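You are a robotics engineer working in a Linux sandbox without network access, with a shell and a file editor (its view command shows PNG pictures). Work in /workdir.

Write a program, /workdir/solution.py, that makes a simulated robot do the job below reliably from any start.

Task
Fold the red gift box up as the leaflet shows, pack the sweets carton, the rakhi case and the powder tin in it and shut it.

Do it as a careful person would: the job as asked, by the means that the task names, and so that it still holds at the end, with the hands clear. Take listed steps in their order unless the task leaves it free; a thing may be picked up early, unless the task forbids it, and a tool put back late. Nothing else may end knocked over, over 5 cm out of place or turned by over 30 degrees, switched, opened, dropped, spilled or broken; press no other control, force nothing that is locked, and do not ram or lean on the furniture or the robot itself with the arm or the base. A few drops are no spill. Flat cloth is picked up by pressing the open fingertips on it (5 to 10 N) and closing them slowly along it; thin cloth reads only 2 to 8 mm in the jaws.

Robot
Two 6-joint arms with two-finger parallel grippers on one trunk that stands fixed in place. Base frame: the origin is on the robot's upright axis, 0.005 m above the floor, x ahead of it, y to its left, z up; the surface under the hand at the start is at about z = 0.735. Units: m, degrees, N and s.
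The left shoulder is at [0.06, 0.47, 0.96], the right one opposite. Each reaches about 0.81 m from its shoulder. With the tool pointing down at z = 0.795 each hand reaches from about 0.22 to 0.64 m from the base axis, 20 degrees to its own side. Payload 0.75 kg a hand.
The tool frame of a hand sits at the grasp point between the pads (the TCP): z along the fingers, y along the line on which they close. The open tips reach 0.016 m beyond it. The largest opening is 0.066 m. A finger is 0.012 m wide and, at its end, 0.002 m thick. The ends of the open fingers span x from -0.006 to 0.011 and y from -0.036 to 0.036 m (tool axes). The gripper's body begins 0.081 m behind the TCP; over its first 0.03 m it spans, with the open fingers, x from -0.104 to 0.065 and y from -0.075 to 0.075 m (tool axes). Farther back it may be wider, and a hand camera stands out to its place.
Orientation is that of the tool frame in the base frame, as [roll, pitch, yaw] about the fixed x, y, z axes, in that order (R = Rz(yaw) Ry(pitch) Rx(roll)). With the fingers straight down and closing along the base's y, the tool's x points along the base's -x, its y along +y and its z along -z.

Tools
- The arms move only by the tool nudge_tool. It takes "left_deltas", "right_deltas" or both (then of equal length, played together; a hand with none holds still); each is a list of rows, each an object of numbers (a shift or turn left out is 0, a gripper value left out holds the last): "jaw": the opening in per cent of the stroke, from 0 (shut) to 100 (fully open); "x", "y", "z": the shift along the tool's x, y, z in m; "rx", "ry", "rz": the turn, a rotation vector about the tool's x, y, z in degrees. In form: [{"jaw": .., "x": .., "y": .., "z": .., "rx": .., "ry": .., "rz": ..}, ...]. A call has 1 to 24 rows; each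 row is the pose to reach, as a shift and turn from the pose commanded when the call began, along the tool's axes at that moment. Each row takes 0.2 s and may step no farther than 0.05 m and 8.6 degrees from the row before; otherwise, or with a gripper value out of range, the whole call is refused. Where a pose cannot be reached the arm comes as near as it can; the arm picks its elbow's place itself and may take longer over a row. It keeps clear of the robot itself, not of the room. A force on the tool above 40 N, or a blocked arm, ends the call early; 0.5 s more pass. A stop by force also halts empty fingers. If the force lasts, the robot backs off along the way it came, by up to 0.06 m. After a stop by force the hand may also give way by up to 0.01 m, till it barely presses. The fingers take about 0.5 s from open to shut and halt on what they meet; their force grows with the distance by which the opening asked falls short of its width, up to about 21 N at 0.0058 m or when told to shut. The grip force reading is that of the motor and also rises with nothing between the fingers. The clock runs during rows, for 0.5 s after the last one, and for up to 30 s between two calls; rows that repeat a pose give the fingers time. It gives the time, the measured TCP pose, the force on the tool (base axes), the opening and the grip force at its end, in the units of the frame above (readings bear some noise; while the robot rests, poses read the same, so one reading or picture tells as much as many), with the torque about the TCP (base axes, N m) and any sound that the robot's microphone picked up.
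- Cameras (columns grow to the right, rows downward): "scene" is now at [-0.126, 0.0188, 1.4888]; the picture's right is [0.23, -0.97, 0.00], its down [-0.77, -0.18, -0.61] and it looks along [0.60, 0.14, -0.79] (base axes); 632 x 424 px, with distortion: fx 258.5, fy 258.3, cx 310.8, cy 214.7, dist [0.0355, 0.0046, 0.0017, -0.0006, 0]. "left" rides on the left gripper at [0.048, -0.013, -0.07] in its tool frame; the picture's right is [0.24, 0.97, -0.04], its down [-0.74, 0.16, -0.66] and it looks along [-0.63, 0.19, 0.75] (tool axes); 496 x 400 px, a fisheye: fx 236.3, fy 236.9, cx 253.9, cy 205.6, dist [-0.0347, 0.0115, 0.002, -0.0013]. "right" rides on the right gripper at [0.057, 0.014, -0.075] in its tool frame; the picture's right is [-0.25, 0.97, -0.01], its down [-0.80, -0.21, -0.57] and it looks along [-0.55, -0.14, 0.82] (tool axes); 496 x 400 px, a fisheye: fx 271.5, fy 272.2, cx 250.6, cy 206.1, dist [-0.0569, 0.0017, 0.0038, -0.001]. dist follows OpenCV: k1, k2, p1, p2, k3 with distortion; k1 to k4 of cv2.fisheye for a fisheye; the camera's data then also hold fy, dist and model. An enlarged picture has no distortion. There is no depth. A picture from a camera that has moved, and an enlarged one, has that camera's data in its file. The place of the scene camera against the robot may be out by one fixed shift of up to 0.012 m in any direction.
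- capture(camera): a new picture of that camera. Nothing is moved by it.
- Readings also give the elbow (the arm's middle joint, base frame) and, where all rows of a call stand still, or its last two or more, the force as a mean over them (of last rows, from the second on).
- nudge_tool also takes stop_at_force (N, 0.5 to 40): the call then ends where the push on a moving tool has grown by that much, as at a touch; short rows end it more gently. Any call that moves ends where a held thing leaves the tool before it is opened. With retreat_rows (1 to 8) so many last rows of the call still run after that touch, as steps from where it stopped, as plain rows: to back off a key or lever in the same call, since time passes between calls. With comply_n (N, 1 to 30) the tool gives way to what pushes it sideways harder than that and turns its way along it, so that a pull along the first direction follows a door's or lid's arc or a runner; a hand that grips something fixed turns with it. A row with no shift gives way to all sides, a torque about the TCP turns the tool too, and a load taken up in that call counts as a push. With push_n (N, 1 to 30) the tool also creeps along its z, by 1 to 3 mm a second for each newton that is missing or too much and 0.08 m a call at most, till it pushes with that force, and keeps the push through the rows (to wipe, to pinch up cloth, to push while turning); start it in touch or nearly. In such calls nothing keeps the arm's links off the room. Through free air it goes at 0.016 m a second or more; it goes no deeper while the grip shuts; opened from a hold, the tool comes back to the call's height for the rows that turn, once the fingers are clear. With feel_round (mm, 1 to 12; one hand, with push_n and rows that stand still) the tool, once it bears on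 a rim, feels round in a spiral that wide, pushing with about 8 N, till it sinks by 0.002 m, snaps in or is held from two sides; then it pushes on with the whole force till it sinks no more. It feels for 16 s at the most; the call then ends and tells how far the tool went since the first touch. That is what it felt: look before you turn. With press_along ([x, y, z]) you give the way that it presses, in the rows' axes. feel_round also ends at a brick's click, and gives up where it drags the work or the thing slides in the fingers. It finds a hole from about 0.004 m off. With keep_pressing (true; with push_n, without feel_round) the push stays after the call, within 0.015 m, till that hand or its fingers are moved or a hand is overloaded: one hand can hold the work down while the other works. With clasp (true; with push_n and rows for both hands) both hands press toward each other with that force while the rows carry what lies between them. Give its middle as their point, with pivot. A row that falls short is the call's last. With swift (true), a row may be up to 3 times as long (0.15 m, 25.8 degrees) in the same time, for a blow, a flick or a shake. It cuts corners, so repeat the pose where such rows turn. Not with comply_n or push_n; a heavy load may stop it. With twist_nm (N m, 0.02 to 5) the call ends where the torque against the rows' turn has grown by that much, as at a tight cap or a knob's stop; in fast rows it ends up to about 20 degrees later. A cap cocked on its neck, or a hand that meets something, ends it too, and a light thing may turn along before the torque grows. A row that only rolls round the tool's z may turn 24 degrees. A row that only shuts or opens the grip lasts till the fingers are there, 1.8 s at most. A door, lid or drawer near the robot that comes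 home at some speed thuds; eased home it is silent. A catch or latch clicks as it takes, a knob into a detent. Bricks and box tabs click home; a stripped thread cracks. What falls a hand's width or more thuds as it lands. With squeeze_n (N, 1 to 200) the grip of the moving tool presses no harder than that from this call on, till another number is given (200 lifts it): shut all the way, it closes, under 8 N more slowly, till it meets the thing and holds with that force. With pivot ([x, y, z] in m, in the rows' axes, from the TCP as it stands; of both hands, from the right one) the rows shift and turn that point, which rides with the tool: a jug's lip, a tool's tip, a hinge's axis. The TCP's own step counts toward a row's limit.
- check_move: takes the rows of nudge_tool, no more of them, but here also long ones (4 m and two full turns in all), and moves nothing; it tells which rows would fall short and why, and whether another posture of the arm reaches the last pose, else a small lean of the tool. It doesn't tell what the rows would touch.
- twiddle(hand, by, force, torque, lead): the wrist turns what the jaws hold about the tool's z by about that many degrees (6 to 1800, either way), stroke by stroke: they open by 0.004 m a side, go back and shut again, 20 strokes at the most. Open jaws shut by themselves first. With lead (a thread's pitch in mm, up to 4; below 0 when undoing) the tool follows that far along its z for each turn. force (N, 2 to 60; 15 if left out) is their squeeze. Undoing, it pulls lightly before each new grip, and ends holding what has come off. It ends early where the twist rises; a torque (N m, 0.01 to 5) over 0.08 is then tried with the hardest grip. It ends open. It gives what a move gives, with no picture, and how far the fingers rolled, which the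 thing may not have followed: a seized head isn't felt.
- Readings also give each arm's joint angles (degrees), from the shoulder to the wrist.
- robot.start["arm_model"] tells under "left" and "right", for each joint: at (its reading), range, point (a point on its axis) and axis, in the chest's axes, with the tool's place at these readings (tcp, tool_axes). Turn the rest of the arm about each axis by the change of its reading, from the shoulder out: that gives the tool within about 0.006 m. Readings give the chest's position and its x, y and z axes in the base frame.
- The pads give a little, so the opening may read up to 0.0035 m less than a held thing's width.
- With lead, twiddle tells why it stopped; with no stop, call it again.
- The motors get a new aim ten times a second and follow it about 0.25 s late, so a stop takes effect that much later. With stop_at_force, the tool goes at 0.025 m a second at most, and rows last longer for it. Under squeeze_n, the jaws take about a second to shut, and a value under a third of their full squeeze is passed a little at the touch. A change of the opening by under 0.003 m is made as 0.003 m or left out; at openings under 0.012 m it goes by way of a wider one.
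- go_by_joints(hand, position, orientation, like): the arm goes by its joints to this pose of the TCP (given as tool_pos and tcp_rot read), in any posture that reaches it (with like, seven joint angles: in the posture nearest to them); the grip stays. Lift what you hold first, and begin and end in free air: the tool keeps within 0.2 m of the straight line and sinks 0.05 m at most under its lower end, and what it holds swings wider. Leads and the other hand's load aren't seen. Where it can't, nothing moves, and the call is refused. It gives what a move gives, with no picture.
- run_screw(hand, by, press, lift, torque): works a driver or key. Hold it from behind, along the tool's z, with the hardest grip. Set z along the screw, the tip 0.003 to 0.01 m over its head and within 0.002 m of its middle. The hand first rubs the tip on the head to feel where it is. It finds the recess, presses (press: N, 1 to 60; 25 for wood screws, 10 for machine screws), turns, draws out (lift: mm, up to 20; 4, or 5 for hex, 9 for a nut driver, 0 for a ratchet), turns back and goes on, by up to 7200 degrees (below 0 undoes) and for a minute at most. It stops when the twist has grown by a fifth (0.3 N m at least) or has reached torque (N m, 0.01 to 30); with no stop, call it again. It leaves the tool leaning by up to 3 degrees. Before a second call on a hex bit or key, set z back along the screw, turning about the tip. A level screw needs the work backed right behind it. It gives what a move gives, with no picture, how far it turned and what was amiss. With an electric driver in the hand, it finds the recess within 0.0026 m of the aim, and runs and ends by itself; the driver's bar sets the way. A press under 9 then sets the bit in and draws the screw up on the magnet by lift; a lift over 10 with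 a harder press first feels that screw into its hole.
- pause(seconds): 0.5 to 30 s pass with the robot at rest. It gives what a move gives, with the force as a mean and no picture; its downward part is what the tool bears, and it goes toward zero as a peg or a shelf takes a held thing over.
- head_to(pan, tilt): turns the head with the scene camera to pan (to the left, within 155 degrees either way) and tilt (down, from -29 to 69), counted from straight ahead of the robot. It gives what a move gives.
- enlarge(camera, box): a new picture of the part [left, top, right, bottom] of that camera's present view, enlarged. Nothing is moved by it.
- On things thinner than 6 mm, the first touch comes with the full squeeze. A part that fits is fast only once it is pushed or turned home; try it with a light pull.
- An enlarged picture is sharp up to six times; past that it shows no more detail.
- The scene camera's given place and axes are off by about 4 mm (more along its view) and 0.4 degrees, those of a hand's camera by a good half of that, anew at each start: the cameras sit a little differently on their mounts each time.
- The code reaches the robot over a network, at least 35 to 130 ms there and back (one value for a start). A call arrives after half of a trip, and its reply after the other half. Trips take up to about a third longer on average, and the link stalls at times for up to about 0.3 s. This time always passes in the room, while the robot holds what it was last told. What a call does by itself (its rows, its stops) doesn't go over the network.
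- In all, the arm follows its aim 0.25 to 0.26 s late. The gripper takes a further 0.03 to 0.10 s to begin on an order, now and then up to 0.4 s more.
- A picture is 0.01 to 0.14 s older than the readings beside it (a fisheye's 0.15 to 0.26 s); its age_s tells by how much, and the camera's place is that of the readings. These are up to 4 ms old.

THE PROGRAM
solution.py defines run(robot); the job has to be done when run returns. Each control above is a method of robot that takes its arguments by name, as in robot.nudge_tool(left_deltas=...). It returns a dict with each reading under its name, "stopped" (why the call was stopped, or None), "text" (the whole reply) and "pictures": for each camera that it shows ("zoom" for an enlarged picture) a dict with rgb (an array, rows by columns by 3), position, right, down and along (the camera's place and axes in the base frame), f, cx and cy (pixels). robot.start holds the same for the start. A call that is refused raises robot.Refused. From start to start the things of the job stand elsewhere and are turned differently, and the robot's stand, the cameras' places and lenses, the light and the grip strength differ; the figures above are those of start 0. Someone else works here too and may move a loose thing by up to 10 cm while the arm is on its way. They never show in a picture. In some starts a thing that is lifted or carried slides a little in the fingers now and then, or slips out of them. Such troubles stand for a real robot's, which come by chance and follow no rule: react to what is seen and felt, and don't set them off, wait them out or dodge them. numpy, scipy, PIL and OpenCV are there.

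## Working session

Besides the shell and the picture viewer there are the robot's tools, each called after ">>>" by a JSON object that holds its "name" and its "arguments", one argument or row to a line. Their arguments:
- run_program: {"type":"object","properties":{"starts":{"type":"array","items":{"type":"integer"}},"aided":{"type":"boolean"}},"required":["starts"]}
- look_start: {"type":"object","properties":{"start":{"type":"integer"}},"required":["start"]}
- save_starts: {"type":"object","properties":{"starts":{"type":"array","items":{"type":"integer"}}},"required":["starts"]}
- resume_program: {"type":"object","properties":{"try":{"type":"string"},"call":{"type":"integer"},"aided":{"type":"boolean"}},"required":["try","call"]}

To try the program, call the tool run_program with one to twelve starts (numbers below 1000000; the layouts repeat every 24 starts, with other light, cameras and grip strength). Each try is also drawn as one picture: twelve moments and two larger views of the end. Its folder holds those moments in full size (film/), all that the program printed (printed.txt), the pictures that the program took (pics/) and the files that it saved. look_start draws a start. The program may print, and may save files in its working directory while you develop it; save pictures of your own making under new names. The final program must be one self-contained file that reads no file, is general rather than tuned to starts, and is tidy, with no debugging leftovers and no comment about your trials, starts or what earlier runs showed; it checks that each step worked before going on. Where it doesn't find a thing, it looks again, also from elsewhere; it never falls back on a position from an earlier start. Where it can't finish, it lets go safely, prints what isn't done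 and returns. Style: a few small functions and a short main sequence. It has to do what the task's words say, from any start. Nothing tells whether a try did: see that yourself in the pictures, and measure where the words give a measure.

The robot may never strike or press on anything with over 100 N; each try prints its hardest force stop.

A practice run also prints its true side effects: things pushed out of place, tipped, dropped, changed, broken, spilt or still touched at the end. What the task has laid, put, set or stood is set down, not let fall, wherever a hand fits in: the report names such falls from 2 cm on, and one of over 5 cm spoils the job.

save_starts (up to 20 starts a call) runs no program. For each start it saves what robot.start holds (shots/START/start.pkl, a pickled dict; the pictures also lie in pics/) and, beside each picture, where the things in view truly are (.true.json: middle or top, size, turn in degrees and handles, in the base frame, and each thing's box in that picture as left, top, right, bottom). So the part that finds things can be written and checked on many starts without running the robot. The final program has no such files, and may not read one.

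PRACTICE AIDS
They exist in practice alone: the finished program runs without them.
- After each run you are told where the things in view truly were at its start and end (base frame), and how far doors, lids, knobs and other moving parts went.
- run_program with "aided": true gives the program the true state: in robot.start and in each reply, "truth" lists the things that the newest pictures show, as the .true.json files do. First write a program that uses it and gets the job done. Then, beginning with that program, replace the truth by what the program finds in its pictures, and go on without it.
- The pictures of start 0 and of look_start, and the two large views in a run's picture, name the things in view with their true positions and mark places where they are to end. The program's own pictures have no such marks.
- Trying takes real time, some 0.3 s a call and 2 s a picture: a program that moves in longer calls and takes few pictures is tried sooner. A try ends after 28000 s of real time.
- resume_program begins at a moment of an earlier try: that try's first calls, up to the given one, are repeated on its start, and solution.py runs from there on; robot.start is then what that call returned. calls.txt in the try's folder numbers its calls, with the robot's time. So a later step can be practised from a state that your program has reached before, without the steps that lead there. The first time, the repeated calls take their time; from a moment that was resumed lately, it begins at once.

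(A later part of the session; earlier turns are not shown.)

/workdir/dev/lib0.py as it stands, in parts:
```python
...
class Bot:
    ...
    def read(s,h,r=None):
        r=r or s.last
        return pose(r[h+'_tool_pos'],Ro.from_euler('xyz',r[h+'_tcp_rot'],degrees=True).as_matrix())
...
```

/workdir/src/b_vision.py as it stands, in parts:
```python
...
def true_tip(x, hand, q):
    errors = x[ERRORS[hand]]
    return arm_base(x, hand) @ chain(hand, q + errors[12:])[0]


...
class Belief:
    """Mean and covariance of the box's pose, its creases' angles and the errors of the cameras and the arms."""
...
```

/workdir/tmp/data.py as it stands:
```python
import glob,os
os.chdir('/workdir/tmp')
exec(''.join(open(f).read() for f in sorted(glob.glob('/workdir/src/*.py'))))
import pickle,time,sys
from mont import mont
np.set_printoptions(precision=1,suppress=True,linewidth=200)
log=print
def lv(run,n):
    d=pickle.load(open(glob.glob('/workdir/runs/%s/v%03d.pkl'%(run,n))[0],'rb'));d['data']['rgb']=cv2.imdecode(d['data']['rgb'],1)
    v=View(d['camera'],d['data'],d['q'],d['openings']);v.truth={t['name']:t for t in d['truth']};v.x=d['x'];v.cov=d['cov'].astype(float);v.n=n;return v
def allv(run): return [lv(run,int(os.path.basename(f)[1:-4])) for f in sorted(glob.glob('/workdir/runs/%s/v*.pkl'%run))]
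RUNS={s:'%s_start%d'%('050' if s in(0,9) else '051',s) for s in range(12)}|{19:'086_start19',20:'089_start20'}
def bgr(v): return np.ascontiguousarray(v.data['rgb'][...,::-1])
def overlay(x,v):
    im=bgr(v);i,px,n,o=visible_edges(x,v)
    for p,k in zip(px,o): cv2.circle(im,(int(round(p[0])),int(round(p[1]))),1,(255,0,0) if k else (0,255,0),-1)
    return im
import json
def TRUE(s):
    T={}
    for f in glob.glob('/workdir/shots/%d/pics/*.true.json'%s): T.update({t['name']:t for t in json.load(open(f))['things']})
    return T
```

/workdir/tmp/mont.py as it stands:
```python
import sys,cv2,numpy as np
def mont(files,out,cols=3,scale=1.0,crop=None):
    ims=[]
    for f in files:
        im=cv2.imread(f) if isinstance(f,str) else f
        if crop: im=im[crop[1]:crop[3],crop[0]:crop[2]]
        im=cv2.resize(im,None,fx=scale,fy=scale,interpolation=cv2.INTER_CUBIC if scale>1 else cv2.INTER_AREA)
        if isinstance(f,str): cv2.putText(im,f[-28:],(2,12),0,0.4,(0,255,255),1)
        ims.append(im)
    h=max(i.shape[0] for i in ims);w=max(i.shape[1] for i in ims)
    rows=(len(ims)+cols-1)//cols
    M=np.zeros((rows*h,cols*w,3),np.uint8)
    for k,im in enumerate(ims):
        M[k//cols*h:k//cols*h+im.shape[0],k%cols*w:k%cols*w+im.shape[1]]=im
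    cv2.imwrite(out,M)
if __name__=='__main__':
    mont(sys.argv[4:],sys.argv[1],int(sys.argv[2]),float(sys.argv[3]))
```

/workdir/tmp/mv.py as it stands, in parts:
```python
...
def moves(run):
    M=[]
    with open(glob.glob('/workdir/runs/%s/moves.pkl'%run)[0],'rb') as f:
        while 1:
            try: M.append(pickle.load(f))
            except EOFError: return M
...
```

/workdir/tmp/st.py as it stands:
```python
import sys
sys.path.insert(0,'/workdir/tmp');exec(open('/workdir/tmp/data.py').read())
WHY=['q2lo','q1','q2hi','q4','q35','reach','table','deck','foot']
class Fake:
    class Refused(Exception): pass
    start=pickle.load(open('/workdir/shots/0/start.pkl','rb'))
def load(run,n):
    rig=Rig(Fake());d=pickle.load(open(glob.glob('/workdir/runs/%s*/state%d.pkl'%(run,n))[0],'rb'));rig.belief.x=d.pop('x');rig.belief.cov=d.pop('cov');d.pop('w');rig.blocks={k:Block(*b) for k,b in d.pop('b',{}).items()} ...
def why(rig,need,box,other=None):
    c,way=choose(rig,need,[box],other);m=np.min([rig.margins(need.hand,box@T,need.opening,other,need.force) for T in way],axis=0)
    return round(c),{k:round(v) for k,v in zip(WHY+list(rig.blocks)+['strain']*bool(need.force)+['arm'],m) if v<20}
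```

```bash
cd /workdir && sed -n '195,270p' runs/115_start723/calls.txt | awk '{printf "%s:%s:%s ", $1,$2,substr($4,1,3)} END {print ""}'; ls runs/115_start723/pics | grep png | tr '\n' ' '; cat tmp/v.py; cat src/c_motion.py
```

```text
195:350.8:nud 196:352.4:nud 197:357.3:nud 198:357.4:enl 199:357.5:cap 200:359.1:nud 201:361.9:nud 202:365.8:nud 203:367.8:nud 204:377.4:pau 205:380.2:nud 206:381.6:nud 207:383.1:nud 208:383.2:enl 209:383.3:cap 210:388.2:nud 211:389.5:nud 212:389.6:enl 213:389.8:cap 214:391.6:nud 215:394.4:nud 216:399.0:nud 217:401.0:nud 218:410.6:pau 219:413.4:nud 220:415.3:nud 221:416.7:nud 222:416.8:enl 223:416.9:cap 224:422.6:nud 225:427.0:nud 226:427.1:enl 227:427.2:cap 228:428.8:nud 229:430.2:nud 230:433.4:nud 231:437.7:nud 232:439.1:nud 233:440.3:nud 234:442.8:nud 235:445.1:nud 236:446.3:nud 237:449.1:nud 238:449.2:enl 239:454.3:nud 240:454.4:enl 241:454.5:cap 242:455.7:nud 243:457.1:nud 244:461.4:nud 245:464.4:nud 246:474.0:pau 247:475.9:nud 248:477.3:nud 249:478.8:nud 250:478.8:enl 251:479.0:cap 252:486.8:nud 253:491.8:nud 254:491.9:enl 255:492.1:cap 256:493.1:nud 257:494.5:nud 258:495.9:nud 259:497.9:nud 260:499.4:nud 261:500.8:nud 262:500.9:enl 263:501.0:cap 264:505.7:nud 265:505.8:enl 266:505.9:cap 267:507.1:nud 268:508.2:nud 269:509.0:nud 270:509.8:nud 
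000_left.png 000_right.png 000_scene.png 005_scene.png 006_zoom.png 007_zoom.png 009_right.png 012_right.png 015_right.png 017_right.png 020_right.png 024_right.png 026_right.png 030_right.png 033_zoom.png 034_scene.png 035_zoom.png 036_scene.png 037_zoom.png 038_scene.png 039_zoom.png 040_zoom.png 044_zoom.png 045_right.png 061_zoom.png 062_right.png 079_zoom.png 080_right.png 094_zoom.png 095_right.png 110_zoom.png 111_right.png 114_zoom.png 115_right.png 122_zoom.png 123_right.png 125_zoom.png 126_right.png 143_zoom.png 144_right.png 160_zoom.png 161_right.png 181_zoom.png 182_right.png 197_zoom.png 198_right.png 201_zoom.png 204_left.png 206_left.png 208_left.png 211_left.png 214_left.png 217_left.png 219_left.png 223_zoom.png 225_zoom.png 226_left.png 233_zoom.png 234_right.png 245_zoom.png 246_right.png 249_zoom.png 250_right.png 260_zoom.png 261_right.png 265_zoom.png 266_right.png 278_zoom.png 280_zoom.png 281_right.png 291_zoom.png 292_left.png 295_zoom.png 296_right.png 304_zoom.png 305_right.png 307_zoom.png 308_right.png 315_zoom.png 316_left.png 321_zoom.png 322_right.png 333_zoom.png 334_left.png 377_zoom.png 379_zoom.png 380_right.png 381_scene.png 382_zoom.png 385_zoom.png 386_right.png 393_zoom.png 394_left.png 397_zoom.png 398_right.png 412_zoom.png 414_zoom.png 415_right.png 419_zoom.png 420_right.png 426_zoom.png 427_left.png 430_zoom.png 431_right.png 443_zoom.png 445_zoom.png 446_right.png 447_scene.png 448_zoom.png 451_zoom.png 452_right.png 453_scene.png 454_zoom.png 461_zoom.png 462_left.png 473_zoom.png 475_zoom.png 476_right.png 477_scene.png 478_zoom.png 481_zoom.png 482_right.png 488_zoom.png 489_right.png 491_zoom.png 492_right.png 497_zoom.png 498_left.png 502_zoom.png 503_right.png 519_zoom.png 521_zoom.png 522_right.png 526_zoom.png 527_right.png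 534_zoom.png 535_left.png 538_zoom.png 539_right.png 552_zoom.png 555_zoom.png 556_right.png 557_scene.png 558_zoom.png 561_zoom.png 562_right.png 568_zoom.png 569_left.png 572_zoom.png 573_right.png exec(open('/workdir/tmp/data.py').read())
run=sys.argv[1];V=[lv(run,int(n)) for n in sys.argv[3:]]
mont([cv2.resize(overlay(v.x,v) if sys.argv[2]=='o' else bgr(v),(500,int(500*v.rgb.shape[0]/v.rgb.shape[1]))) for v in V],'/workdir/tmp/m.png',3)
# ---------------------------------------------------------------- moving

class Failed(Exception):
    """A step did not work."""


def require(condition, complaint):
    if not condition:
        raise Failed(complaint)


DECK = Block(pose([DECK_EDGE - 500, 0, 0]), [1000, 3000, DECK_TOP])
PLENTY = 25
ASTRAY = 13
FLIPS = np.eye(4), pose(R=rot(180 * Z))


def attitude(azimuth, lean, roll=0):
    """Fingers pointing down, leaning so that they point toward an azimuth, rolled about their length."""
    return rot(Z * azimuth) @ rot(-Y * lean) @ rot(Z * roll) @ DOWN


def lean_of(T):
    return np.degrees(np.arccos(np.clip(-T[2, 2], -1, 1)))


def raised(T, height):
    return pose(Z * height) @ T


def bearing(v):
    return np.degrees(np.arctan2(v[1], v[0]))


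def shortfall(margins):
    return (np.maximum(PLENTY - np.asarray(margins), 0) ** 3).sum()


PARK = {"left": pose([250, 560, 1020], attitude(20, 0)), "right": pose([250, -600, 1020], attitude(-20, 0))}


class Rig:
    """The robot, with its arms' sag, friction and calibration errors made up for, and what it knows of the table."""

    def __init__(self, robot):
        self.robot, self.reply, self.belief = robot, robot.start, Belief()
        self.wide, self.table, self.blocks, self.heard, self.retrying = None, None, {}, "", False
        self.command, self.sure, self.aim, self.heading, self.push, self.bias = {}, {}, {}, {}, {}, {}
        for hand in HANDS:
            self.restart(hand, self.reading(hand))

    def restart(self, hand, command):
        self.command[hand], self.sure[hand], self.aim[hand] = command, True, self.q(hand)
        self.heading[hand], self.push[hand], self.bias[hand] = np.zeros(6), np.zeros(3), np.zeros(6)

    def lose_track(self, hand, push=(0, 0, 0)):
        """The robot has changed an arm's command: estimate it from where the arm is."""
        self.restart(hand, self.command_for(hand, self.q(hand), push, 0))
        self.sure[hand] = False

    def reading(self, hand):
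        R = Rotation.from_euler("xyz", self.reply[hand + "_tcp_rot"], degrees=True).as_matrix()
        return pose(1000 * np.array(self.reply[hand + "_tool_pos"]), R) @ pose(TCP_TO_TIP)

    def q(self, hand):
        return joints(hand, self.reading(hand))

    def tip(self, hand):
        return true_tip(self.belief.x, hand, self.q(hand))

    def aimed(self, hand):
        return true_tip(self.belief.x, hand, self.aim[hand])

    def lag(self, hand):
        return norm((self.tip(hand) - self.aimed(hand))[:3, 3])

    def opening(self, hand):
        return 1000 * self.reply[hand + "_grip_width"]

    def solve(self, hand, T):
        return joints(hand, inv(arm_base(self.belief.x, hand)) @ T) - self.belief.x[ERRORS[hand]][12:]

    def view(self, camera, window=None):
        reply = self.robot.enlarge(camera=camera, box=window) if window else self.robot.capture(camera=camera)
        picture = reply["pictures"]["zoom" if window else camera]
        return View(camera, picture, {h: self.q(h) for h in HANDS}, {h: self.opening(h) for h in HANDS})

    def close_up(self, point, half):
        """An enlarged picture from the head around a point."""
        u, v = self.wide.pixels(apply(inv(camera_pose(self.belief.x, self.wide)), point))
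        height, width = self.wide.rgb.shape[:2]
        u, v = int(np.clip(u, 1.5 * half, width - 1.5 * half)), int(np.clip(v, half, height - half))
        return self.view("scene", [u - 3 * half // 2, v - half, u + 3 * half // 2, v + half])

    def overview(self):
        return self.close_up(apply(self.belief.box, (0, -55, 25)), 64)

    def look(self, *hands, doubts=(), shift=4):
        """Update the belief from the head and some hands, searching for the box if need be; returns how far it has moved."""
        belief, before = self.belief, self.belief.box
        views = [self.overview()] + [self.view(hand) for hand in hands]
        belief.loosen(shift, shift / 2, hands)
        if belief.update(views, doubts) <= SEEN:
            believed, belief.x = belief.x, locate(belief.x, self.view("scene"), range(-45, 46, 3), 160)
            belief.loosen(10, 4)
            if belief.update([self.overview()] + views[1:], doubts, FOUND) <= FOUND:
                belief.x = believed
                require(belief.update(views, doubts, FOUND) > FOUND, "the box doesn't look as it should")
        return norm(apply(belief.box, PANELS["floor"][1]) - apply(before, PANELS["floor"][1]), axis=1).max()

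    def other_arm(self, hand, poses=()):
        """Balls that fill the arm which is not this hand's, where it is and at some poses to come."""
        other = OTHER[hand]
        balls = [arm_balls(other, joints(other, T), self.opening(other)) for T in [self.aimed(other), *poses]]
        return [np.concatenate(part) for part in zip(*balls)]

    def margins(self, hand, T, opening=66, other=None, force=0):
        """The margins that a pose leaves to the joints' ends, the table, the deck, the arm's foot, the things and the other arm.

        The command that presses down with a force has to clear the deck as well."""
        q = joints(hand, T)
        (centres, foot), (radii, foot_radius) = ((part[:-7], part[-1]) for part in arm_balls(hand, q, opening))
        bulky = radii > 20
        margins = [(q[2] - 32) * 1.5, (68 - q[1]) * 5, (170 - q[2]) * 3, min(q[4] - 14, 122 - q[4]) * 2, 166 - abs(q[[3, 5]]).max(),
                   3 * (605 - norm(apply(T, -WRIST_TO_TIP) - SHOULDER[hand])), (centres[:, 2] - radii)[bulky].min() - self.belief.x[2] - 5,
                   (DECK.distance(centres) - radii).min(), (norm(centres - foot, axis=1) - radii).min() - foot_radius + 5]
        margins += [(block.distance(centres[bulky]) - radii[bulky]).min() for block in self.blocks.values()]
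        if force:
            strained = arm_balls(hand, q - 1.6 * sag_and_friction(hand, q, -force * Z)[0], opening)[0][:-7]
            margins.append((DECK.distance(strained) - radii).min() + 3)
        if other:
            margins.append((norm(centres[:, None] - other[0], axis=2) - radii[:, None] - other[1]).min() - 8)
        return margins

    def cramp(self, hand, poses, *conditions):
        return shortfall(np.min([self.margins(hand, T, *conditions) for T in poses], axis=0))

    def on_table(self, points):
        """How far points lie, at the least, inside the ground that is known to be table."""
        return min(cv2.pointPolygonTest(self.table, (float(x), float(y)), True) for x, y, _ in points)

    def wait(self, seconds):
        self.reply = self.robot.pause(seconds=seconds)

    def command_for(self, hand, q, push, heading):
        """The pose to command so that the joints, coming with a heading, rest at q while the fingertips push."""
        sag, friction = sag_and_friction(hand, q, push)
        return chain(hand, q - sag + friction * heading + self.bias[hand])[0]

    def stages(self, hand, path, step, jaws):
        """A path, with an opening at each pose, cut into short steps; the hand stays the way round that it is."""
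        stages = [(self.aimed(hand), self.opening(hand))]
        for T, jaw in zip(path, jaws):
            start, opening = stages[-1]
            T = max((T @ flip for flip in FLIPS), key=lambda P: np.vdot(start[:3, :3], P[:3, :3]))
            n = max(norm((T - start)[:3, 3]) / step, norm(rotvec(inv(start) @ T)) / min(7, 1.2 * step),
                    abs(self.solve(hand, T) - self.solve(hand, start)).max() / 10)
            stages += [(blend(start, T, t), opening + t * (jaw - opening)) for t in np.linspace(0, 1, int(n - 1e-6) + 2)[1:]]
        return stages[1:]

    def rows(self, hand, path, step, jaw=None, push=(0, 0, 0)):
        """The commands that take the fingertips along a path and then push with a force.

        jaw is the opening to take at once, or a list of openings to pass through, one for each pose."""
        stages = [(T, opening if np.ndim(jaw) else jaw, self.push[hand] if norm(push) else push)
                  for T, opening in self.stages(hand, path, step, jaw if np.ndim(jaw) else [0] * len(path))]
        commands = [(self.command[hand], None)]
        for T, opening, force in stages + [(*stages[-1][:2], push)] * (not np.allclose(stages[-1][2], push)):
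            before, q = (self.aim[hand], self.push[hand]), self.solve(hand, T)
            strain = sag_and_friction(hand, q, before[1])[0] - sag_and_friction(hand, q, force)[0]
            heading = np.clip(self.heading[hand] + (q - before[0] + strain) / 0.06, -1, 1)
            if step < 10 and norm((self.command_for(hand, *before, heading) - commands[-1][0])[:3, 3]) > 4:
                commands.append((self.command_for(hand, *before, heading), None))
            commands.append((self.command_for(hand, q, force, heading), opening))
            self.aim[hand], self.push[hand], self.heading[hand] = q, np.array(force, float), heading
        rows = []
        for (A, _), (B, opening) in zip(commands, commands[1:]):
            n = int(max(norm((B - A)[:3, 3]) / 46, norm(rotvec(inv(A) @ B)) / 8.3)) + 1
            rows += [(blend(A, B, (i + 1) / n), opening) for i in range(n)]
        return rows

    def send(self, hand, rows, **options):
        while rows:
            shifts = [inv(self.command[hand] @ pose(-TCP_TO_TIP)) @ T @ pose(-TCP_TO_TIP) for T, _ in rows[:24]]
            n = np.argmax([norm(rotvec(D)) > 100 for D in shifts] + [True])
            self.reply = self.robot.nudge_tool(**{hand + "_deltas": [delta(D, jaw) for D, (_, jaw) in zip(shifts[:n], rows)]}, **options)
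            self.command[hand], rows = rows[n - 1][0], rows[n:]
            self.heard += "".join(line for line in self.reply["text"].splitlines() if "heard" in line)
            stopped, short = self.reply["stopped"], "out of reach" in self.reply["text"]
            if stopped:
                for halted in HANDS:
                    self.lose_track(halted)
                raise Failed(stopped)
            if short and not np.allclose(shifts, np.eye(4)):
                self.lose_track(hand, self.push[hand])
                raise Failed(f"the {hand} arm fell short")
            if short:  # a strained wrist gives way as the jaws open
                relaxed = self.command_for(hand, self.q(hand), np.zeros(3), 0)
                self.command[hand], self.sure[hand] = pose(self.command[hand][:3, 3], relaxed[:3, :3]), False

    def move(self, hand, *path, step=25.0, jaw=None, squeeze=25, push=(0, 0, 0), rest=0):
        rows = self.rows(hand, path, step, jaw, push)
        self.send(hand, rows + rows[-1:] * rest, **({} if jaw is None else {"squeeze_n": squeeze}))

    def grip(self, hand, opening, squeeze=25):
        """Open or shut the jaws where they are; returns the opening."""
        self.send(hand, [(self.command[hand], opening)] * 3, squeeze_n=squeeze)
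        return self.opening(hand)

    def clear_height(self):
        """Above this height the fingertips pass over the box and the gifts."""
        return max(edges_in_space(self.belief.x)[0][:, 2].max() + 35, self.belief.x[2] + 75)

    def eased(self, hand, T):
        """A pose in free air, shifted and turned about the fingertips as far as the joints and the tall things need."""
        for _ in range(4):
            out = apply(T, -WRIST_TO_TIP) - SHOULDER[hand]
            T = pose(unit(out * [1, 1, 0]) * min(0, 590 - norm(out))) @ T
            q = joints(hand, T)
            T[:3, :3] = chain(hand, np.r_[q[:3], np.clip(q[3:], (-165, 16, -165), (165, 120, 165))])[0][:3, :3]
            for block in [DECK] + [block for block in self.blocks.values() if block.size[2] > 100]:
                gaps = (block.distance(apply(T, HAND_BALLS[:, :3]) + np.eye(4, 3)[:, None]) - HAND_BALLS[:, 3]).min(1)
                T[:3, 3] += (gaps[:3] - gaps[3]) * max(0, 5 - gaps[3])
        return T

    def across(self, hand, start, end, step=1000):
        """Poses along a straight line, turning the way that the joints allow."""
        first, last = (joints(hand, self.eased(hand, T)) for T in (start, end))
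        n = int(max(abs(last - first).max() / 30, norm((end - start)[:3, 3]) / step))
        return [self.eased(hand, pose((start + t * (end - start))[:3, 3], chain(hand, first + t * (last - first))[0][:3, :3]))
                for t in np.linspace(0, 1, n + 2)]

    def travel(self, hand, T, **options):
        """Go up, across and down to a pose; by way of the parking place if the commanded pose is in doubt."""
        if not self.sure[hand] and T is not PARK[hand]:
            self.park(hand)
        start, end = (raised(P, max(0, self.clear_height() - P[2, 3])) for P in (self.aimed(hand), T))
        self.move(hand, *self.across(hand, start, end), T, step=40, **options)

    def settle(self, hand, within=0.7):
        """In free air, correct the command until the fingertips are where they should be."""
        goal = self.aimed(hand)
        require(self.lag(hand) < ASTRAY, f"the {hand} hand isn't where it was sent")
        for _ in range(3):
            if self.lag(hand) < within:
                break
            friction = sag_and_friction(hand, self.q(hand))[1]
            lead = self.aim[hand] - self.q(hand) + friction * self.heading[hand]
            self.heading[hand] = np.clip(lead / friction, -1, 1)
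            self.bias[hand] += lead - friction * self.heading[hand]
            self.aim[hand] = self.q(hand)
            self.move(hand, goal, step=9)

    def withdraw(self, hand, distance=50):
        self.move(hand, self.eased(hand, self.aimed(hand) @ pose(-distance * Z)), rest=1)

    def parked(self, hand):
        return norm((self.aimed(hand) - PARK[hand])[:3, 3]) < 60

    def park(self, hand):
        if not self.parked(hand):
            self.travel(hand, PARK[hand])
        if not self.sure[hand]:
            self.home(hand)

    def home(self, hand):
        """Go by the joints to the parking place, which also makes the commanded pose known."""
        T = PARK[hand]
        self.reply = self.robot.go_by_joints(hand=hand, position=(apply(T, -TCP_TO_TIP) / 1000).tolist(),
                                             orientation=Rotation.from_matrix(T[:3, :3]).as_euler("xyz", degrees=True).tolist(),
                                             like=np.insert(joints(hand, T), 2, 0).tolist())
        self.restart(hand, T)


def delta(D, jaw):
    row = dict(zip(("x", "y", "z", "rx", "ry", "rz"), map(float, [*D[:3, 3] / 1000, *rotvec(D)])))
    return row if jaw is None else row | {"jaw": float(np.clip(jaw / 0.66, 0, 100))}


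def let_go(rig):
    """Open the jaws a little, draw both hands back and park them."""
    for hand in HANDS:
        with suppress(Failed, rig.robot.Refused):
            if not rig.parked(hand) and rig.opening(hand) > 0.4:
                rig.grip(hand, rig.opening(hand) + 16)
    for hand in HANDS[::-1]:
        for _ in range(5):
            with suppress(Failed, rig.robot.Refused):
                if not rig.parked(hand):
                    rig.withdraw(hand, 40)
                    lag = rig.lag(hand)
                    rig.lose_track(hand)
                    require(lag < ASTRAY, "the hand is still held up")
                rig.park(hand)
                break
```

```bash
cd /workdir && P=runs/115_start723/pics; python3 tmp/mont.py tmp/m.png 3 1.0 $P/260_zoom.png $P/291_zoom.png $P/315_zoom.png $P/321_zoom.png $P/322_right.png $P/333_zoom.png $P/334_left.png $P/377_zoom.png $P/380_right.png; python3 -c "
from PIL import Image; print(Image.open('/workdir/tmp/m.png').size)"
```

```text
(1896, 1263)
```

View /workdir/tmp/m.png

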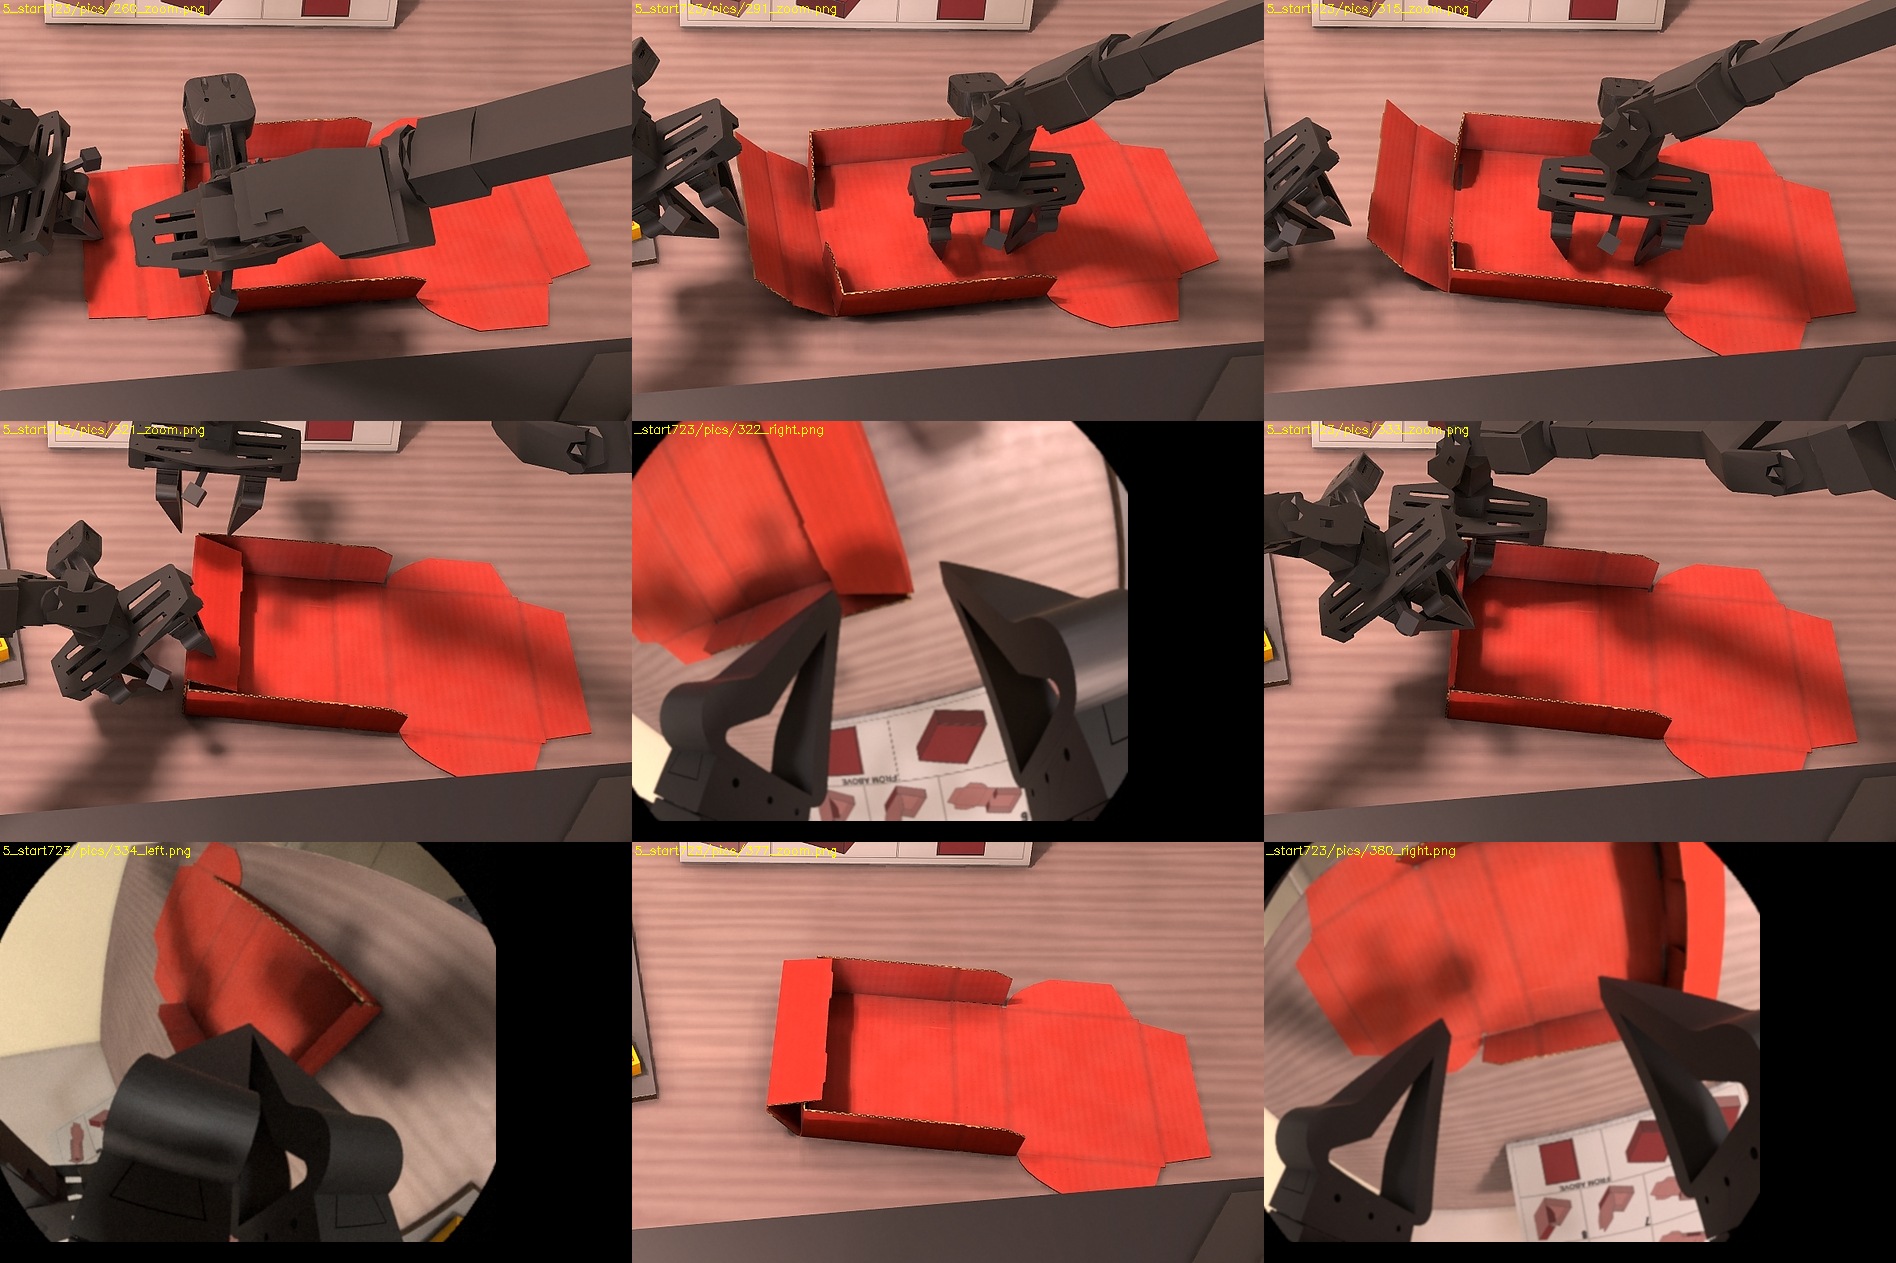

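```bash
cd /workdir && cat dev/devtools.py; cat rs; grep -l "click" runs/*/log.txt | tail -30 | tr '\n' ' '
```

```text
import pickle,time,traceback
np.set_printoptions(precision=1,suppress=True,linewidth=200)
TN={'front wall':'front','wall top':'rim','inner wall':'inner','back wall':'back','lid':'lid','lid flap':'flap'}
for a,b in(('left','far'),('right','near')):
    for c,d in(('side','side'),('front ear','front ear'),('back ear','back ear'),('lid wing','wing')): TN[a+' '+c]=b+' '+d
def log(*a):
    with open('log.txt','a') as f: print(*a,file=f)
def truth_of(r):
    A={TN[t['name'][13:]]:t['now'] for t in r.get('truth',[]) if t['name'][13:] in TN}
    b=[t for t in r.get('truth',[]) if t['name']=='red gift box']
    return A,(b and (*[round(1000*c) for c in b[0]['centre']],round(wrap(b[0]['yaw']+180)),b[0]['tilt']))
def overlay(x,v):
    im=np.ascontiguousarray(v.data['rgb'][...,::-1]);i,px,n,o=visible_edges(x,v)
    for p,k in zip(px,o): im[int(round(p[1])),int(round(p[0]))]=(255,0,0) if k else (0,255,0)
    return im
class Spy:
    def __init__(s,r): s.r=r;s.start=r.start;s.Refused=r.Refused;s.last=r.start;s.n=0
    def __getattr__(s,k):
        def f(**a):
            s.n+=1;s.last=r=getattr(s.r,k)(**a)
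            for l in r['text'].split('\n'):
                if any(w in l for w in('sound','heard','click','thud','short','stopp','microph')): log('  !!',s.n,l[:160])
            return r
        return f
def slim(v): return {k:w for k,w in v.__dict__.items() if k!='rgb'}
def fat(d): return View(d['camera'],d['data'],d['q'],d['openings'])
def save(rig,tag=''):
    d={k:v for k,v in rig.__dict__.items() if k not in('robot','belief','wide','blocks','reply')}
    pickle.dump(d|{'x':rig.belief.x,'cov':rig.belief.cov,'w':rig.wide and slim(rig.wide),'b':{k:(b.frame,b.size) for k,b in rig.blocks.items()}},open('state%d.pkl'%rig.robot.n,'wb'))
    if tag: log('== saved',rig.robot.n,tag,'t=%.0f'%rig.reply['time_s'])
def load(robot,path):
    rig=Rig(Spy(robot));d=pickle.load(open(path,'rb'));rig.belief.x=d.pop('x');rig.belief.cov=d.pop('cov');rig.wide=fat(d.pop('w'));rig.blocks={k:Block(*b) for k,b in d.pop('b',{}).items()};rig.__dict__.update(d)
    rig.robot.n=int(path.split('state')[-1][:-4]);return rig
def fing(rig,h='right'):
    T=inv(rig.belief.box)@rig.tip(h);j=rig.opening(h);p=apply(T,[(0,j/2,0),(0,-j/2,0)])
    return '%s %s w%.1f F%.1f %s'%(p[0],p[1],j,rig.reply[h+'_grasp_force'],np.round(rig.reply[h+'_force']).astype(int))
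def tr(rig,tag,cam,*names):
    rig.overview() if cam=='scene' else rig.view(cam)
    A,b=truth_of(rig.robot.last);log('  ',rig.robot.n,tag,{k:round(A[k]) for k in CREASES if k in A and (k in names or names==('',))},b)
_look,_view,_update=Rig.look,Rig.view,Belief.update
TRUTHS,SHARES,LAST=[],[],{}
def view2(rig,*a):
    v=_view(rig,*a);v.truth=rig.robot.last.get('truth',[]);v.x=rig.belief.x.copy();v.cov=rig.belief.cov.astype('f4');TRUTHS.append(truth_of(rig.robot.last))
    d=slim(v);d['data']=dict(d['data'],rgb=cv2.imencode('.png',d['data']['rgb'])[1]);pickle.dump(d,open('v%03d.pkl'%rig.robot.n,'wb'));return v
def update2(b,*a):
    s=_update(b,*a);SHARES.append(round(float(s),2));return s
def look2(rig,*cams,**k):
    TRUTHS.clear();SHARES.clear();bel=rig.belief
    try: return _look(rig,*cams,**k)
    finally:
        A={};b=None
        for a,bb in TRUTHS: A.update(a);b=bb or b
        show=[n for n,v in bel.angles.items() if abs(v-LAST.get(n,0))>3 or abs(A.get(n,v)-v)>4];LAST.update({n:bel.angles[n] for n in show})
        save(rig);log('   look',rig.robot.n,*SHARES,bel.x[[0,1,5]],b or '',' '.join('%s %.0f/%s'%(n,bel.angles[n],A.get(n,'?')) for n in show))
Rig.look,Rig.view,Belief.update=look2,view2,update2
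_send0=Rig.send
def send0(rig,h,rows,**k):
    d=dict(h=h,cmd=rows[-1][0],aim=rig.aim[h].copy(),push=rig.push[h].copy(),heading=rig.heading[h].copy(),bias=rig.bias[h].copy(),prev=rows[-2][0] if len(rows)>1 else rig.command[h],fn=[f.name for f in traceback.extract_stack()[-7:-1]])
    try: _send0(rig,h,rows,**k)
    finally:
        with open('moves.pkl','ab') as f: pickle.dump(d|dict(n=rig.robot.n,q=rig.q(h),r={k[len(h)+1:]:v for k,v in rig.reply.items() if k.startswith(h)}),f)
Rig.send=send0
#!/bin/bash
# rs run state step [laststep] [tries]  |  rs - [laststep] [tries]
if [ "$1" = "-" ]; then l="RESUME,LASTSTEP,TRIES=None,${2:-99},${3:-1}"; else l="RESUME,LASTSTEP,TRIES=('$1',$2,$3),${4:-99},${5:-1}"; fi
sed -i "1s/.*/$l/" dev/e1.py; ./mk dev/e1.py
runs/068_start0/log.txt runs/068_start2/log.txt runs/071_start6/log.txt runs/071_start9/log.txt runs/072_start9/log.txt runs/073_start6/log.txt runs/073_start7/log.txt runs/073_start9/log.txt runs/081_start9/log.txt runs/082_start10/log.txt runs/082_start3/log.txt runs/082_start4/log.txt runs/083_start1/log.txt runs/083_start10/log.txt runs/083_start11/log.txt runs/083_start5/log.txt runs/083_start7/log.txt runs/083_start8/log.txt runs/086_start19/log.txt runs/090_start20/log.txt runs/090_start21/log.txt runs/091_start29/log.txt runs/091_start30/log.txt runs/091_start32/log.txt runs/091_start33/log.txt runs/091_start43/log.txt runs/091_start44/log.txt runs/101_start487/log.txt runs/101_start488/log.txt runs/101_start500/log.txt 
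```

```bash
cd /workdir && cat > tmp/l1.py <<'E'
import pickle,glob,numpy as np,os
exec(open('/workdir/tmp/st.py').read())
np.set_printoptions(precision=1,suppress=True,linewidth=200)
for d in sorted(glob.glob('runs/*/moves.pkl')):
    r=d.split('/')[1]
    if int(r[:3])<81: continue
    M=[];f=open(d,'rb')
    while 1:
        try: M.append(pickle.load(f))
        except EOFError: break
    L=[m for m in M if 'latch' in m['fn'] or 'pinch_inner_wall' in m['fn']]
    if not L: continue
    W=[round(1000*m['r']['grip_width'],1) for m in L if m['h']=='right' and 'grip' in m['fn']]
    n0=[m['n'] for m in L if 'latch' in m['fn']]
    if not n0: print(r,W);continue
    ss=sorted(int(s.split('state')[-1][:-4]) for s in glob.glob(f'runs/{r}/state*.pkl'))
    s=[k for k in ss if n0[0]<=k<=n0[-1]][0]
    x=pickle.load(open(f'runs/{r}/state{s}.pkl','rb'))['x'];b=Belief();b.x=x
    ml=[m for m in L if m['h']=='left'][-1];mr=[m for m in L if m['h']=='right'][-1]
    print(r[:3],r[9:],W,'L',(inv(b.box)@true_tip(x,'left',ml['q']))[:3,3],np.round(ml['r']['force']),'R',(inv(b.box)@true_tip(x,'right',mr['q']))[:3,3],x[[0,1,5]].round())
E
python3 tmp/l1.py; for d in runs/08[458]_* runs/093_* runs/100_* runs/115_*; do python3 - $d <<'E'
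import sys
L=[l.split() for l in open(sys.argv[1]+'/calls.txt') if l[0].isdigit()]
t=[float(l[1]) for l in L];n=[i for i in range(2,len(L)-1) if L[i][3]=='nudge_tool' and 5.7<t[i]-t[i-1]<6.3 and L[i+1][3]=='nudge_tool' and 1.1<t[i+1]-t[i]<2 and L[i-1][3]=='nudge_tool' and t[i-1]-t[i-2]<2.5]
print(sys.argv[1][5:],[L[i][0] for i in n],end='; ')
E
done
```

```text
084_start12 []; 084_start13 ['58']; 084_start14 []; 084_start15 ['74', '328', '331', '334']; 085_start16 ['286']; 085_start17 []; 085_start18 []; 085_start19 ['315', '327', '330']; 088_start20 []; 088_start21 ['128', '143']; 088_start22 ['126']; 088_start23 ['163']; 093_start245 []; 093_start246 ['175', '245']; 093_start248 []; 093_start249 []; 093_start259 ['87']; 093_start260 []; 100_start487 []; 100_start488 ['149', '511']; 100_start489 ['113']; 100_start491 ['159', '175', '202']; 100_start500 []; 100_start501 []; 115_start720 ['59']; 115_start721 []; 115_start722 []; 115_start723 ['110', '298', '301', '304', '307', '310', '313', '458', '526']; 115_start724 ['89']; 115_start725 ['144', '160']; 
```

```bash
cd /workdir && cat tmp/st.py; ls runs/101_start487 | grep -v "^v\|^state"; python3 - <<'E'
import pickle
f=open('/workdir/runs/101_start487/moves.pkl','rb');S=set()
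while 1:
    try: S.add(tuple(pickle.load(f)['fn'][-4:]))
    except EOFError: break
print([s for s in S if 'grip' in s][:12])
E
```

```text
import sys
sys.path.insert(0,'/workdir/tmp');exec(open('/workdir/tmp/data.py').read())
WHY=['q2lo','q1','q2hi','q4','q35','reach','table','deck','foot']
class Fake:
    class Refused(Exception): pass
    start=pickle.load(open('/workdir/shots/0/start.pkl','rb'))
def load(run,n):
    rig=Rig(Fake());d=pickle.load(open(glob.glob('/workdir/runs/%s*/state%d.pkl'%(run,n))[0],'rb'));rig.belief.x=d.pop('x');rig.belief.cov=d.pop('cov');d.pop('w');rig.blocks={k:Block(*b) for k,b in d.pop('b',{}).items()};rig.__dict__.update(d);return rig
def why(rig,need,box,other=None):
    c,way=choose(rig,need,[box],other);m=np.min([rig.margins(need.hand,box@T,need.opening,other,need.force) for T in way],axis=0)
    return round(c),{k:round(v) for k,v in zip(WHY+list(rig.blocks)+['strain']*bool(need.force)+['arm'],m) if v<20}
calls.txt
film
film.png
log.txt
moves.pkl
pics
printed.txt
solution.py
[('crease', 'grip2', 'grip', 'send2'), ('latch', 'grip2', 'grip', 'send2'), ('take_inner_wall', 'grip2', 'grip', 'send2'), ('pinch_inner_wall', 'grip2', 'grip', 'send2'), ('lock_front', 'grip2', 'grip', 'send2'), ('let_go', 'grip2', 'grip', 'send2'), ('move_gift', 'grip2', 'grip', 'send2'), ('rock_side', 'grip2', 'grip', 'send2'), ('bend', 'grip2', 'grip', 'send2'), ('slide', 'grip2', 'grip', 'send2'), ('raise_back', 'grip2', 'grip', 'send2')]
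```

```bash
cd /workdir && sed -i "s#^np.set_print#os.chdir('/workdir');np.set_print#" tmp/l1.py && python3 tmp/l1.py; head -c 600 tmp/data.py
```

```text
081_start1 []
081_start7 []
081 9 [10.3, 13.7, 4.9, 4.9, 11.0] L [-60.1  60.2  53.8] [  6. -13.  30.] R [64.9 73.5 13.5] [ 361. -267.   -8.]
082 10 [9.2, 13.5, 5.0, 5.0, 9.5, 5.3, 7.0] L [-61.4  58.9  52.5] [ 1. -2. 26.] R [65.6 71.7 10.7] [ 379. -192.  -11.]
082 3 [15.4, 20.2, 5.1, 5.1, 8.6, 5.4, 7.0] L [-61.7  63.1  51.3] [ 4. -9. 28.] R [63.1 73.6 12.3] [ 379. -199.  -11.]
082 4 [11.9, 15.4, 5.3, 5.3, 8.0] L [-59.8  62.6  53.6] [ 0. -1. 27.] R [64.8 71.9 10.6] [ 391. -209.  -10.]
083 1 [8.7, 13.6, 5.0, 5.0, 7.4, 5.3, 6.8] L [-63.1  59.2  51.8] [-4.  7. 31.] R [62.8 70.  10.8] [ 387. -192.  -13.]
083 10 [5.0, 5.0, 7.5, 5.5, 7.3] L [-61.5  60.6  52.2] [-3.  5. 30.] R [66.4 71.8 23.5] [ 374. -183.  -10.]
083 11 [5.0, 5.2, 8.6, 8.6, 8.6, 8.6, 8.6, 8.6, 8.6, 8.6, 8.6, 8.6, 8.6, 8.6, 7.8, 7.6, 7.6, 7.6, 5.8, 5.8] L [-62.4  59.4  54.4] [ 1. -4.  0.] R [59.3 72.9 23. ] [ 400. -239.   -6.]
083 5 [5.5, 5.0, 10.7, 5.7, 7.0] L [-63.3  61.1  53.1] [-4. 10. 31.] R [62.4 74.  22.9] [ 458. -186.   27.]
083 7 [5.1, 5.1, 6.1, 5.8, 7.6] L [-63.4  59.2  49.4] [-5.  8. 31.] R [63.5 70.4 21.3] [ 373. -253.   -9.]
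083 8 [5.0, 5.0, 8.4, 5.7, 7.3] L [-61.1  60.9  52. ] [-1.  3. 29.] R [62.5 72.1 24.4] [ 366. -253.   -9.]
086 19 [5.1, 5.1, 5.9, 5.5, 7.2] L [-62.2  59.9  50.4] [-0. -2. 26.] R [62.4 71.1 21.9] [ 391. -174.  -11.]
090 20 [5.0, 5.0, 7.4] L [-61.2  59.1  52.4] [-7. 10. 32.] R [64.1 72.8 25.5] [ 383. -148.  -11.]
090 21 [13.7, 18.9, 5.2, 5.2, 7.0] L [-61.2  61.2  52.5] [ 3. -6. 27.] R [62.3 72.4 11.4] [ 391. -217.  -11.]
091 29 [17.9, 21.8, 5.3, 5.3, 6.1, 5.6, 7.1] L [-62.1  61.1  52.1] [ 2. -4. 29.] R [64.9 74.1 11. ] [ 454. -187.   28.]
091 30 [4.9, 4.9, 8.8, 8.6, 8.6, 8.6, 8.6, 8.6, 7.8, 7.8, 7.8, 7.8, 7.8, 7.8, 7.3, 5.5, 7.3, 5.5, 7.3, 5.5, 7.0] L [-63.1  60.1  51.1] [ 1.  2. 38.] R [63.5 71.9 23.9] [ 394. -202.   -7.]
091 32 [9.2, 14.4, 5.2, 5.2, 5.9, 5.6, 7.0] L [-63.7  60.5  49.8] [-6.  7. 30.] R [65.2 72.8 12.8] [ 371. -251.   -8.]
091 33 [12.5, 16.5, 5.3, 5.3, 7.3] L [-61.3  60.4  51.7] [-2.  3. 32.] R [61.4 71.9 14. ] [ 372. -255.   -9.]
091 43 [5.0, 5.0, 5.7, 5.3, 6.7] L [-59.   62.7  51.6] [-4.  4. 30.] R [61.4 73.3 22.5] [ 377. -174.  -12.]
091 44 [5.0, 5.0, 7.6, 5.4, 7.2] L [-61.2  60.4  50.9] [-0. -2. 27.] R [62.6 72.3 22.6] [ 387. -137.  -11.]
101 487 [10.5, 15.5, 5.0, 5.0, 8.4, 5.3, 6.7] L [-63.8  59.7  51.9] [-1. -0. 29.] R [64.  71.  11.4] [ 382. -252.   -8.]
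101 488 [5.1, 4.8, 10.3, 8.5, 9.0] L [-60.   58.7  51.9] [-6.  8. 32.] R [60.6 71.9 21.7] [ 380. -248.   -9.]
101 500 [12.2, 16.0, 6.1, 6.1, 7.2] L [-61.6  60.5  50.1] [ 4. -6. 25.] R [65.2 71.9 13.9] [ 401. -164.  -10.]
import glob,os
os.chdir('/workdir/tmp')
exec(''.join(open(f).read() for f in sorted(glob.glob('/workdir/src/*.py'))))
import pickle,time,sys
from mont import mont
np.set_printoptions(precision=1,suppress=True,linewidth=200)
log=print
def lv(run,n):
    d=pickle.load(open(glob.glob('/workdir/runs/%s/v%03d.pkl'%(run,n))[0],'rb'));d['data']['rgb']=cv2.imdecode(d['data']['rgb'],1)
    v=View(d['camera'],d['data'],d['q'],d['openings']);v.truth={t['name']:t for t in d['truth']};v.x=d['x'];v.cov=d['cov'].astype(float);v.n=n;return v
def allv(run): return [lv(run,int(os.path.basename(f)[1:-4])) for f 
```

```bash
cd /workdir
python3 - <<'E'
import pickle
for r in '083_start11','091_start30':
    M=[];f=open(f'/workdir/runs/{r}/moves.pkl','rb')
    while 1:
        try: M.append(pickle.load(f))
        except EOFError: break
    T={int(l.split()[0]):float(l.split()[1]) for l in open(f'/workdir/runs/{r}/calls.txt') if l[0].isdigit()}
    print(r,[(m['h'][0],round(T[m['n']]-T[m['n']-1],1),round(1000*m['r']['grip_width'],1) if m['h']=='right' else round(m['r']['force'][2]),round(m['r']['grasp_force'])) for m in M if 'latch' in m['fn']][4:])
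E
cat > solution.py <<'E'
import numpy as np
from scipy.spatial.transform import Rotation
def run(robot):
    def show(tag,r,pic=True):
        A=''
        if pic:
            z=robot.enlarge(camera='scene',box=[250,150,430,270])
            A={t['name'][13:]:t['now'] for t in z['truth'] if 'now' in t and any(k in t['name'] for k in('front','top','inner','side'))}
        print(tag,r['time_s'],'w%.1f'%(1000*r['right_grip_width']),r['right_grasp_force'],r['right_force'],r['left_force'],r['left_tool_pos'],list(A.values()) if tag!='start' else A,[l for l in r['text'].splitlines() if 'heard' in l])
    def grip(w):
        show('grip %s'%w,robot.nudge_tool(right_deltas=[{'jaw':w/.66}]*3,squeeze_n=25))
    show('start',robot.start)
    for w in 7,0,7.5,0: grip(w)
E
```

```text
083_start11 [('l', 0.9, -8, 16), ('l', 1.8, 9, 16), ('l', 1.7, 29, 15), ('r', 1.4, 8.6, 13), ('r', 1.2, 8.6, 13), ('l', 1.4, 30, 16), ('r', 1.1, 8.6, 13), ('r', 1.2, 8.6, 13), ('l', 1.4, 29, 16), ('r', 1.2, 8.6, 12), ('r', 1.2, 8.6, 13), ('l', 1.6, 34, 16), ('r', 1.1, 8.6, 13), ('r', 1.2, 8.6, 12), ('l', 1.4, 35, 15), ('r', 1.2, 8.6, 13), ('r', 1.2, 8.6, 12), ('l', 1.4, 35, 16), ('r', 1.3, 8.6, 12), ('r', 1.2, 8.6, 12), ('l', 2.0, 8, 16), ('r', 1.6, 7.8, 2), ('r', 6.0, 7.6, 2), ('l', 1.4, 8, 16), ('r', 1.2, 7.6, 3), ('r', 6.0, 7.6, 2), ('l', 1.4, 9, 15), ('r', 1.3, 5.8, 12), ('r', 1.2, 5.8, 13), ('l', 1.7, 0, 0)]
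091_start30 [('l', 1.7, 33, 20), ('r', 1.2, 8.8, 16), ('r', 1.2, 8.6, 16), ('l', 1.3, 30, 20), ('r', 1.2, 8.6, 15), ('r', 1.2, 8.6, 15), ('l', 1.4, 29, 21), ('r', 1.2, 8.6, 16), ('r', 1.2, 8.6, 16), ('l', 1.5, 33, 21), ('r', 1.2, 7.8, 13), ('r', 6.0, 7.8, 13), ('l', 1.4, 33, 21), ('r', 1.2, 7.8, 13), ('r', 6.0, 7.8, 12), ('l', 1.4, 34, 20), ('r', 1.2, 7.8, 12), ('r', 6.0, 7.8, 13), ('l', 2.0, 8, 21), ('r', 2.4, 7.3, 1), ('r', 1.3, 5.5, 27), ('l', 1.4, 10, 20), ('r', 1.3, 7.3, 2), ('r', 1.5, 5.5, 27), ('l', 1.3, 10, 21), ('r', 1.6, 7.3, 0), ('r', 1.4, 5.5, 26), ('l', 1.7, 38, 20), ('r', 1.2, 7.0, 0)]
```

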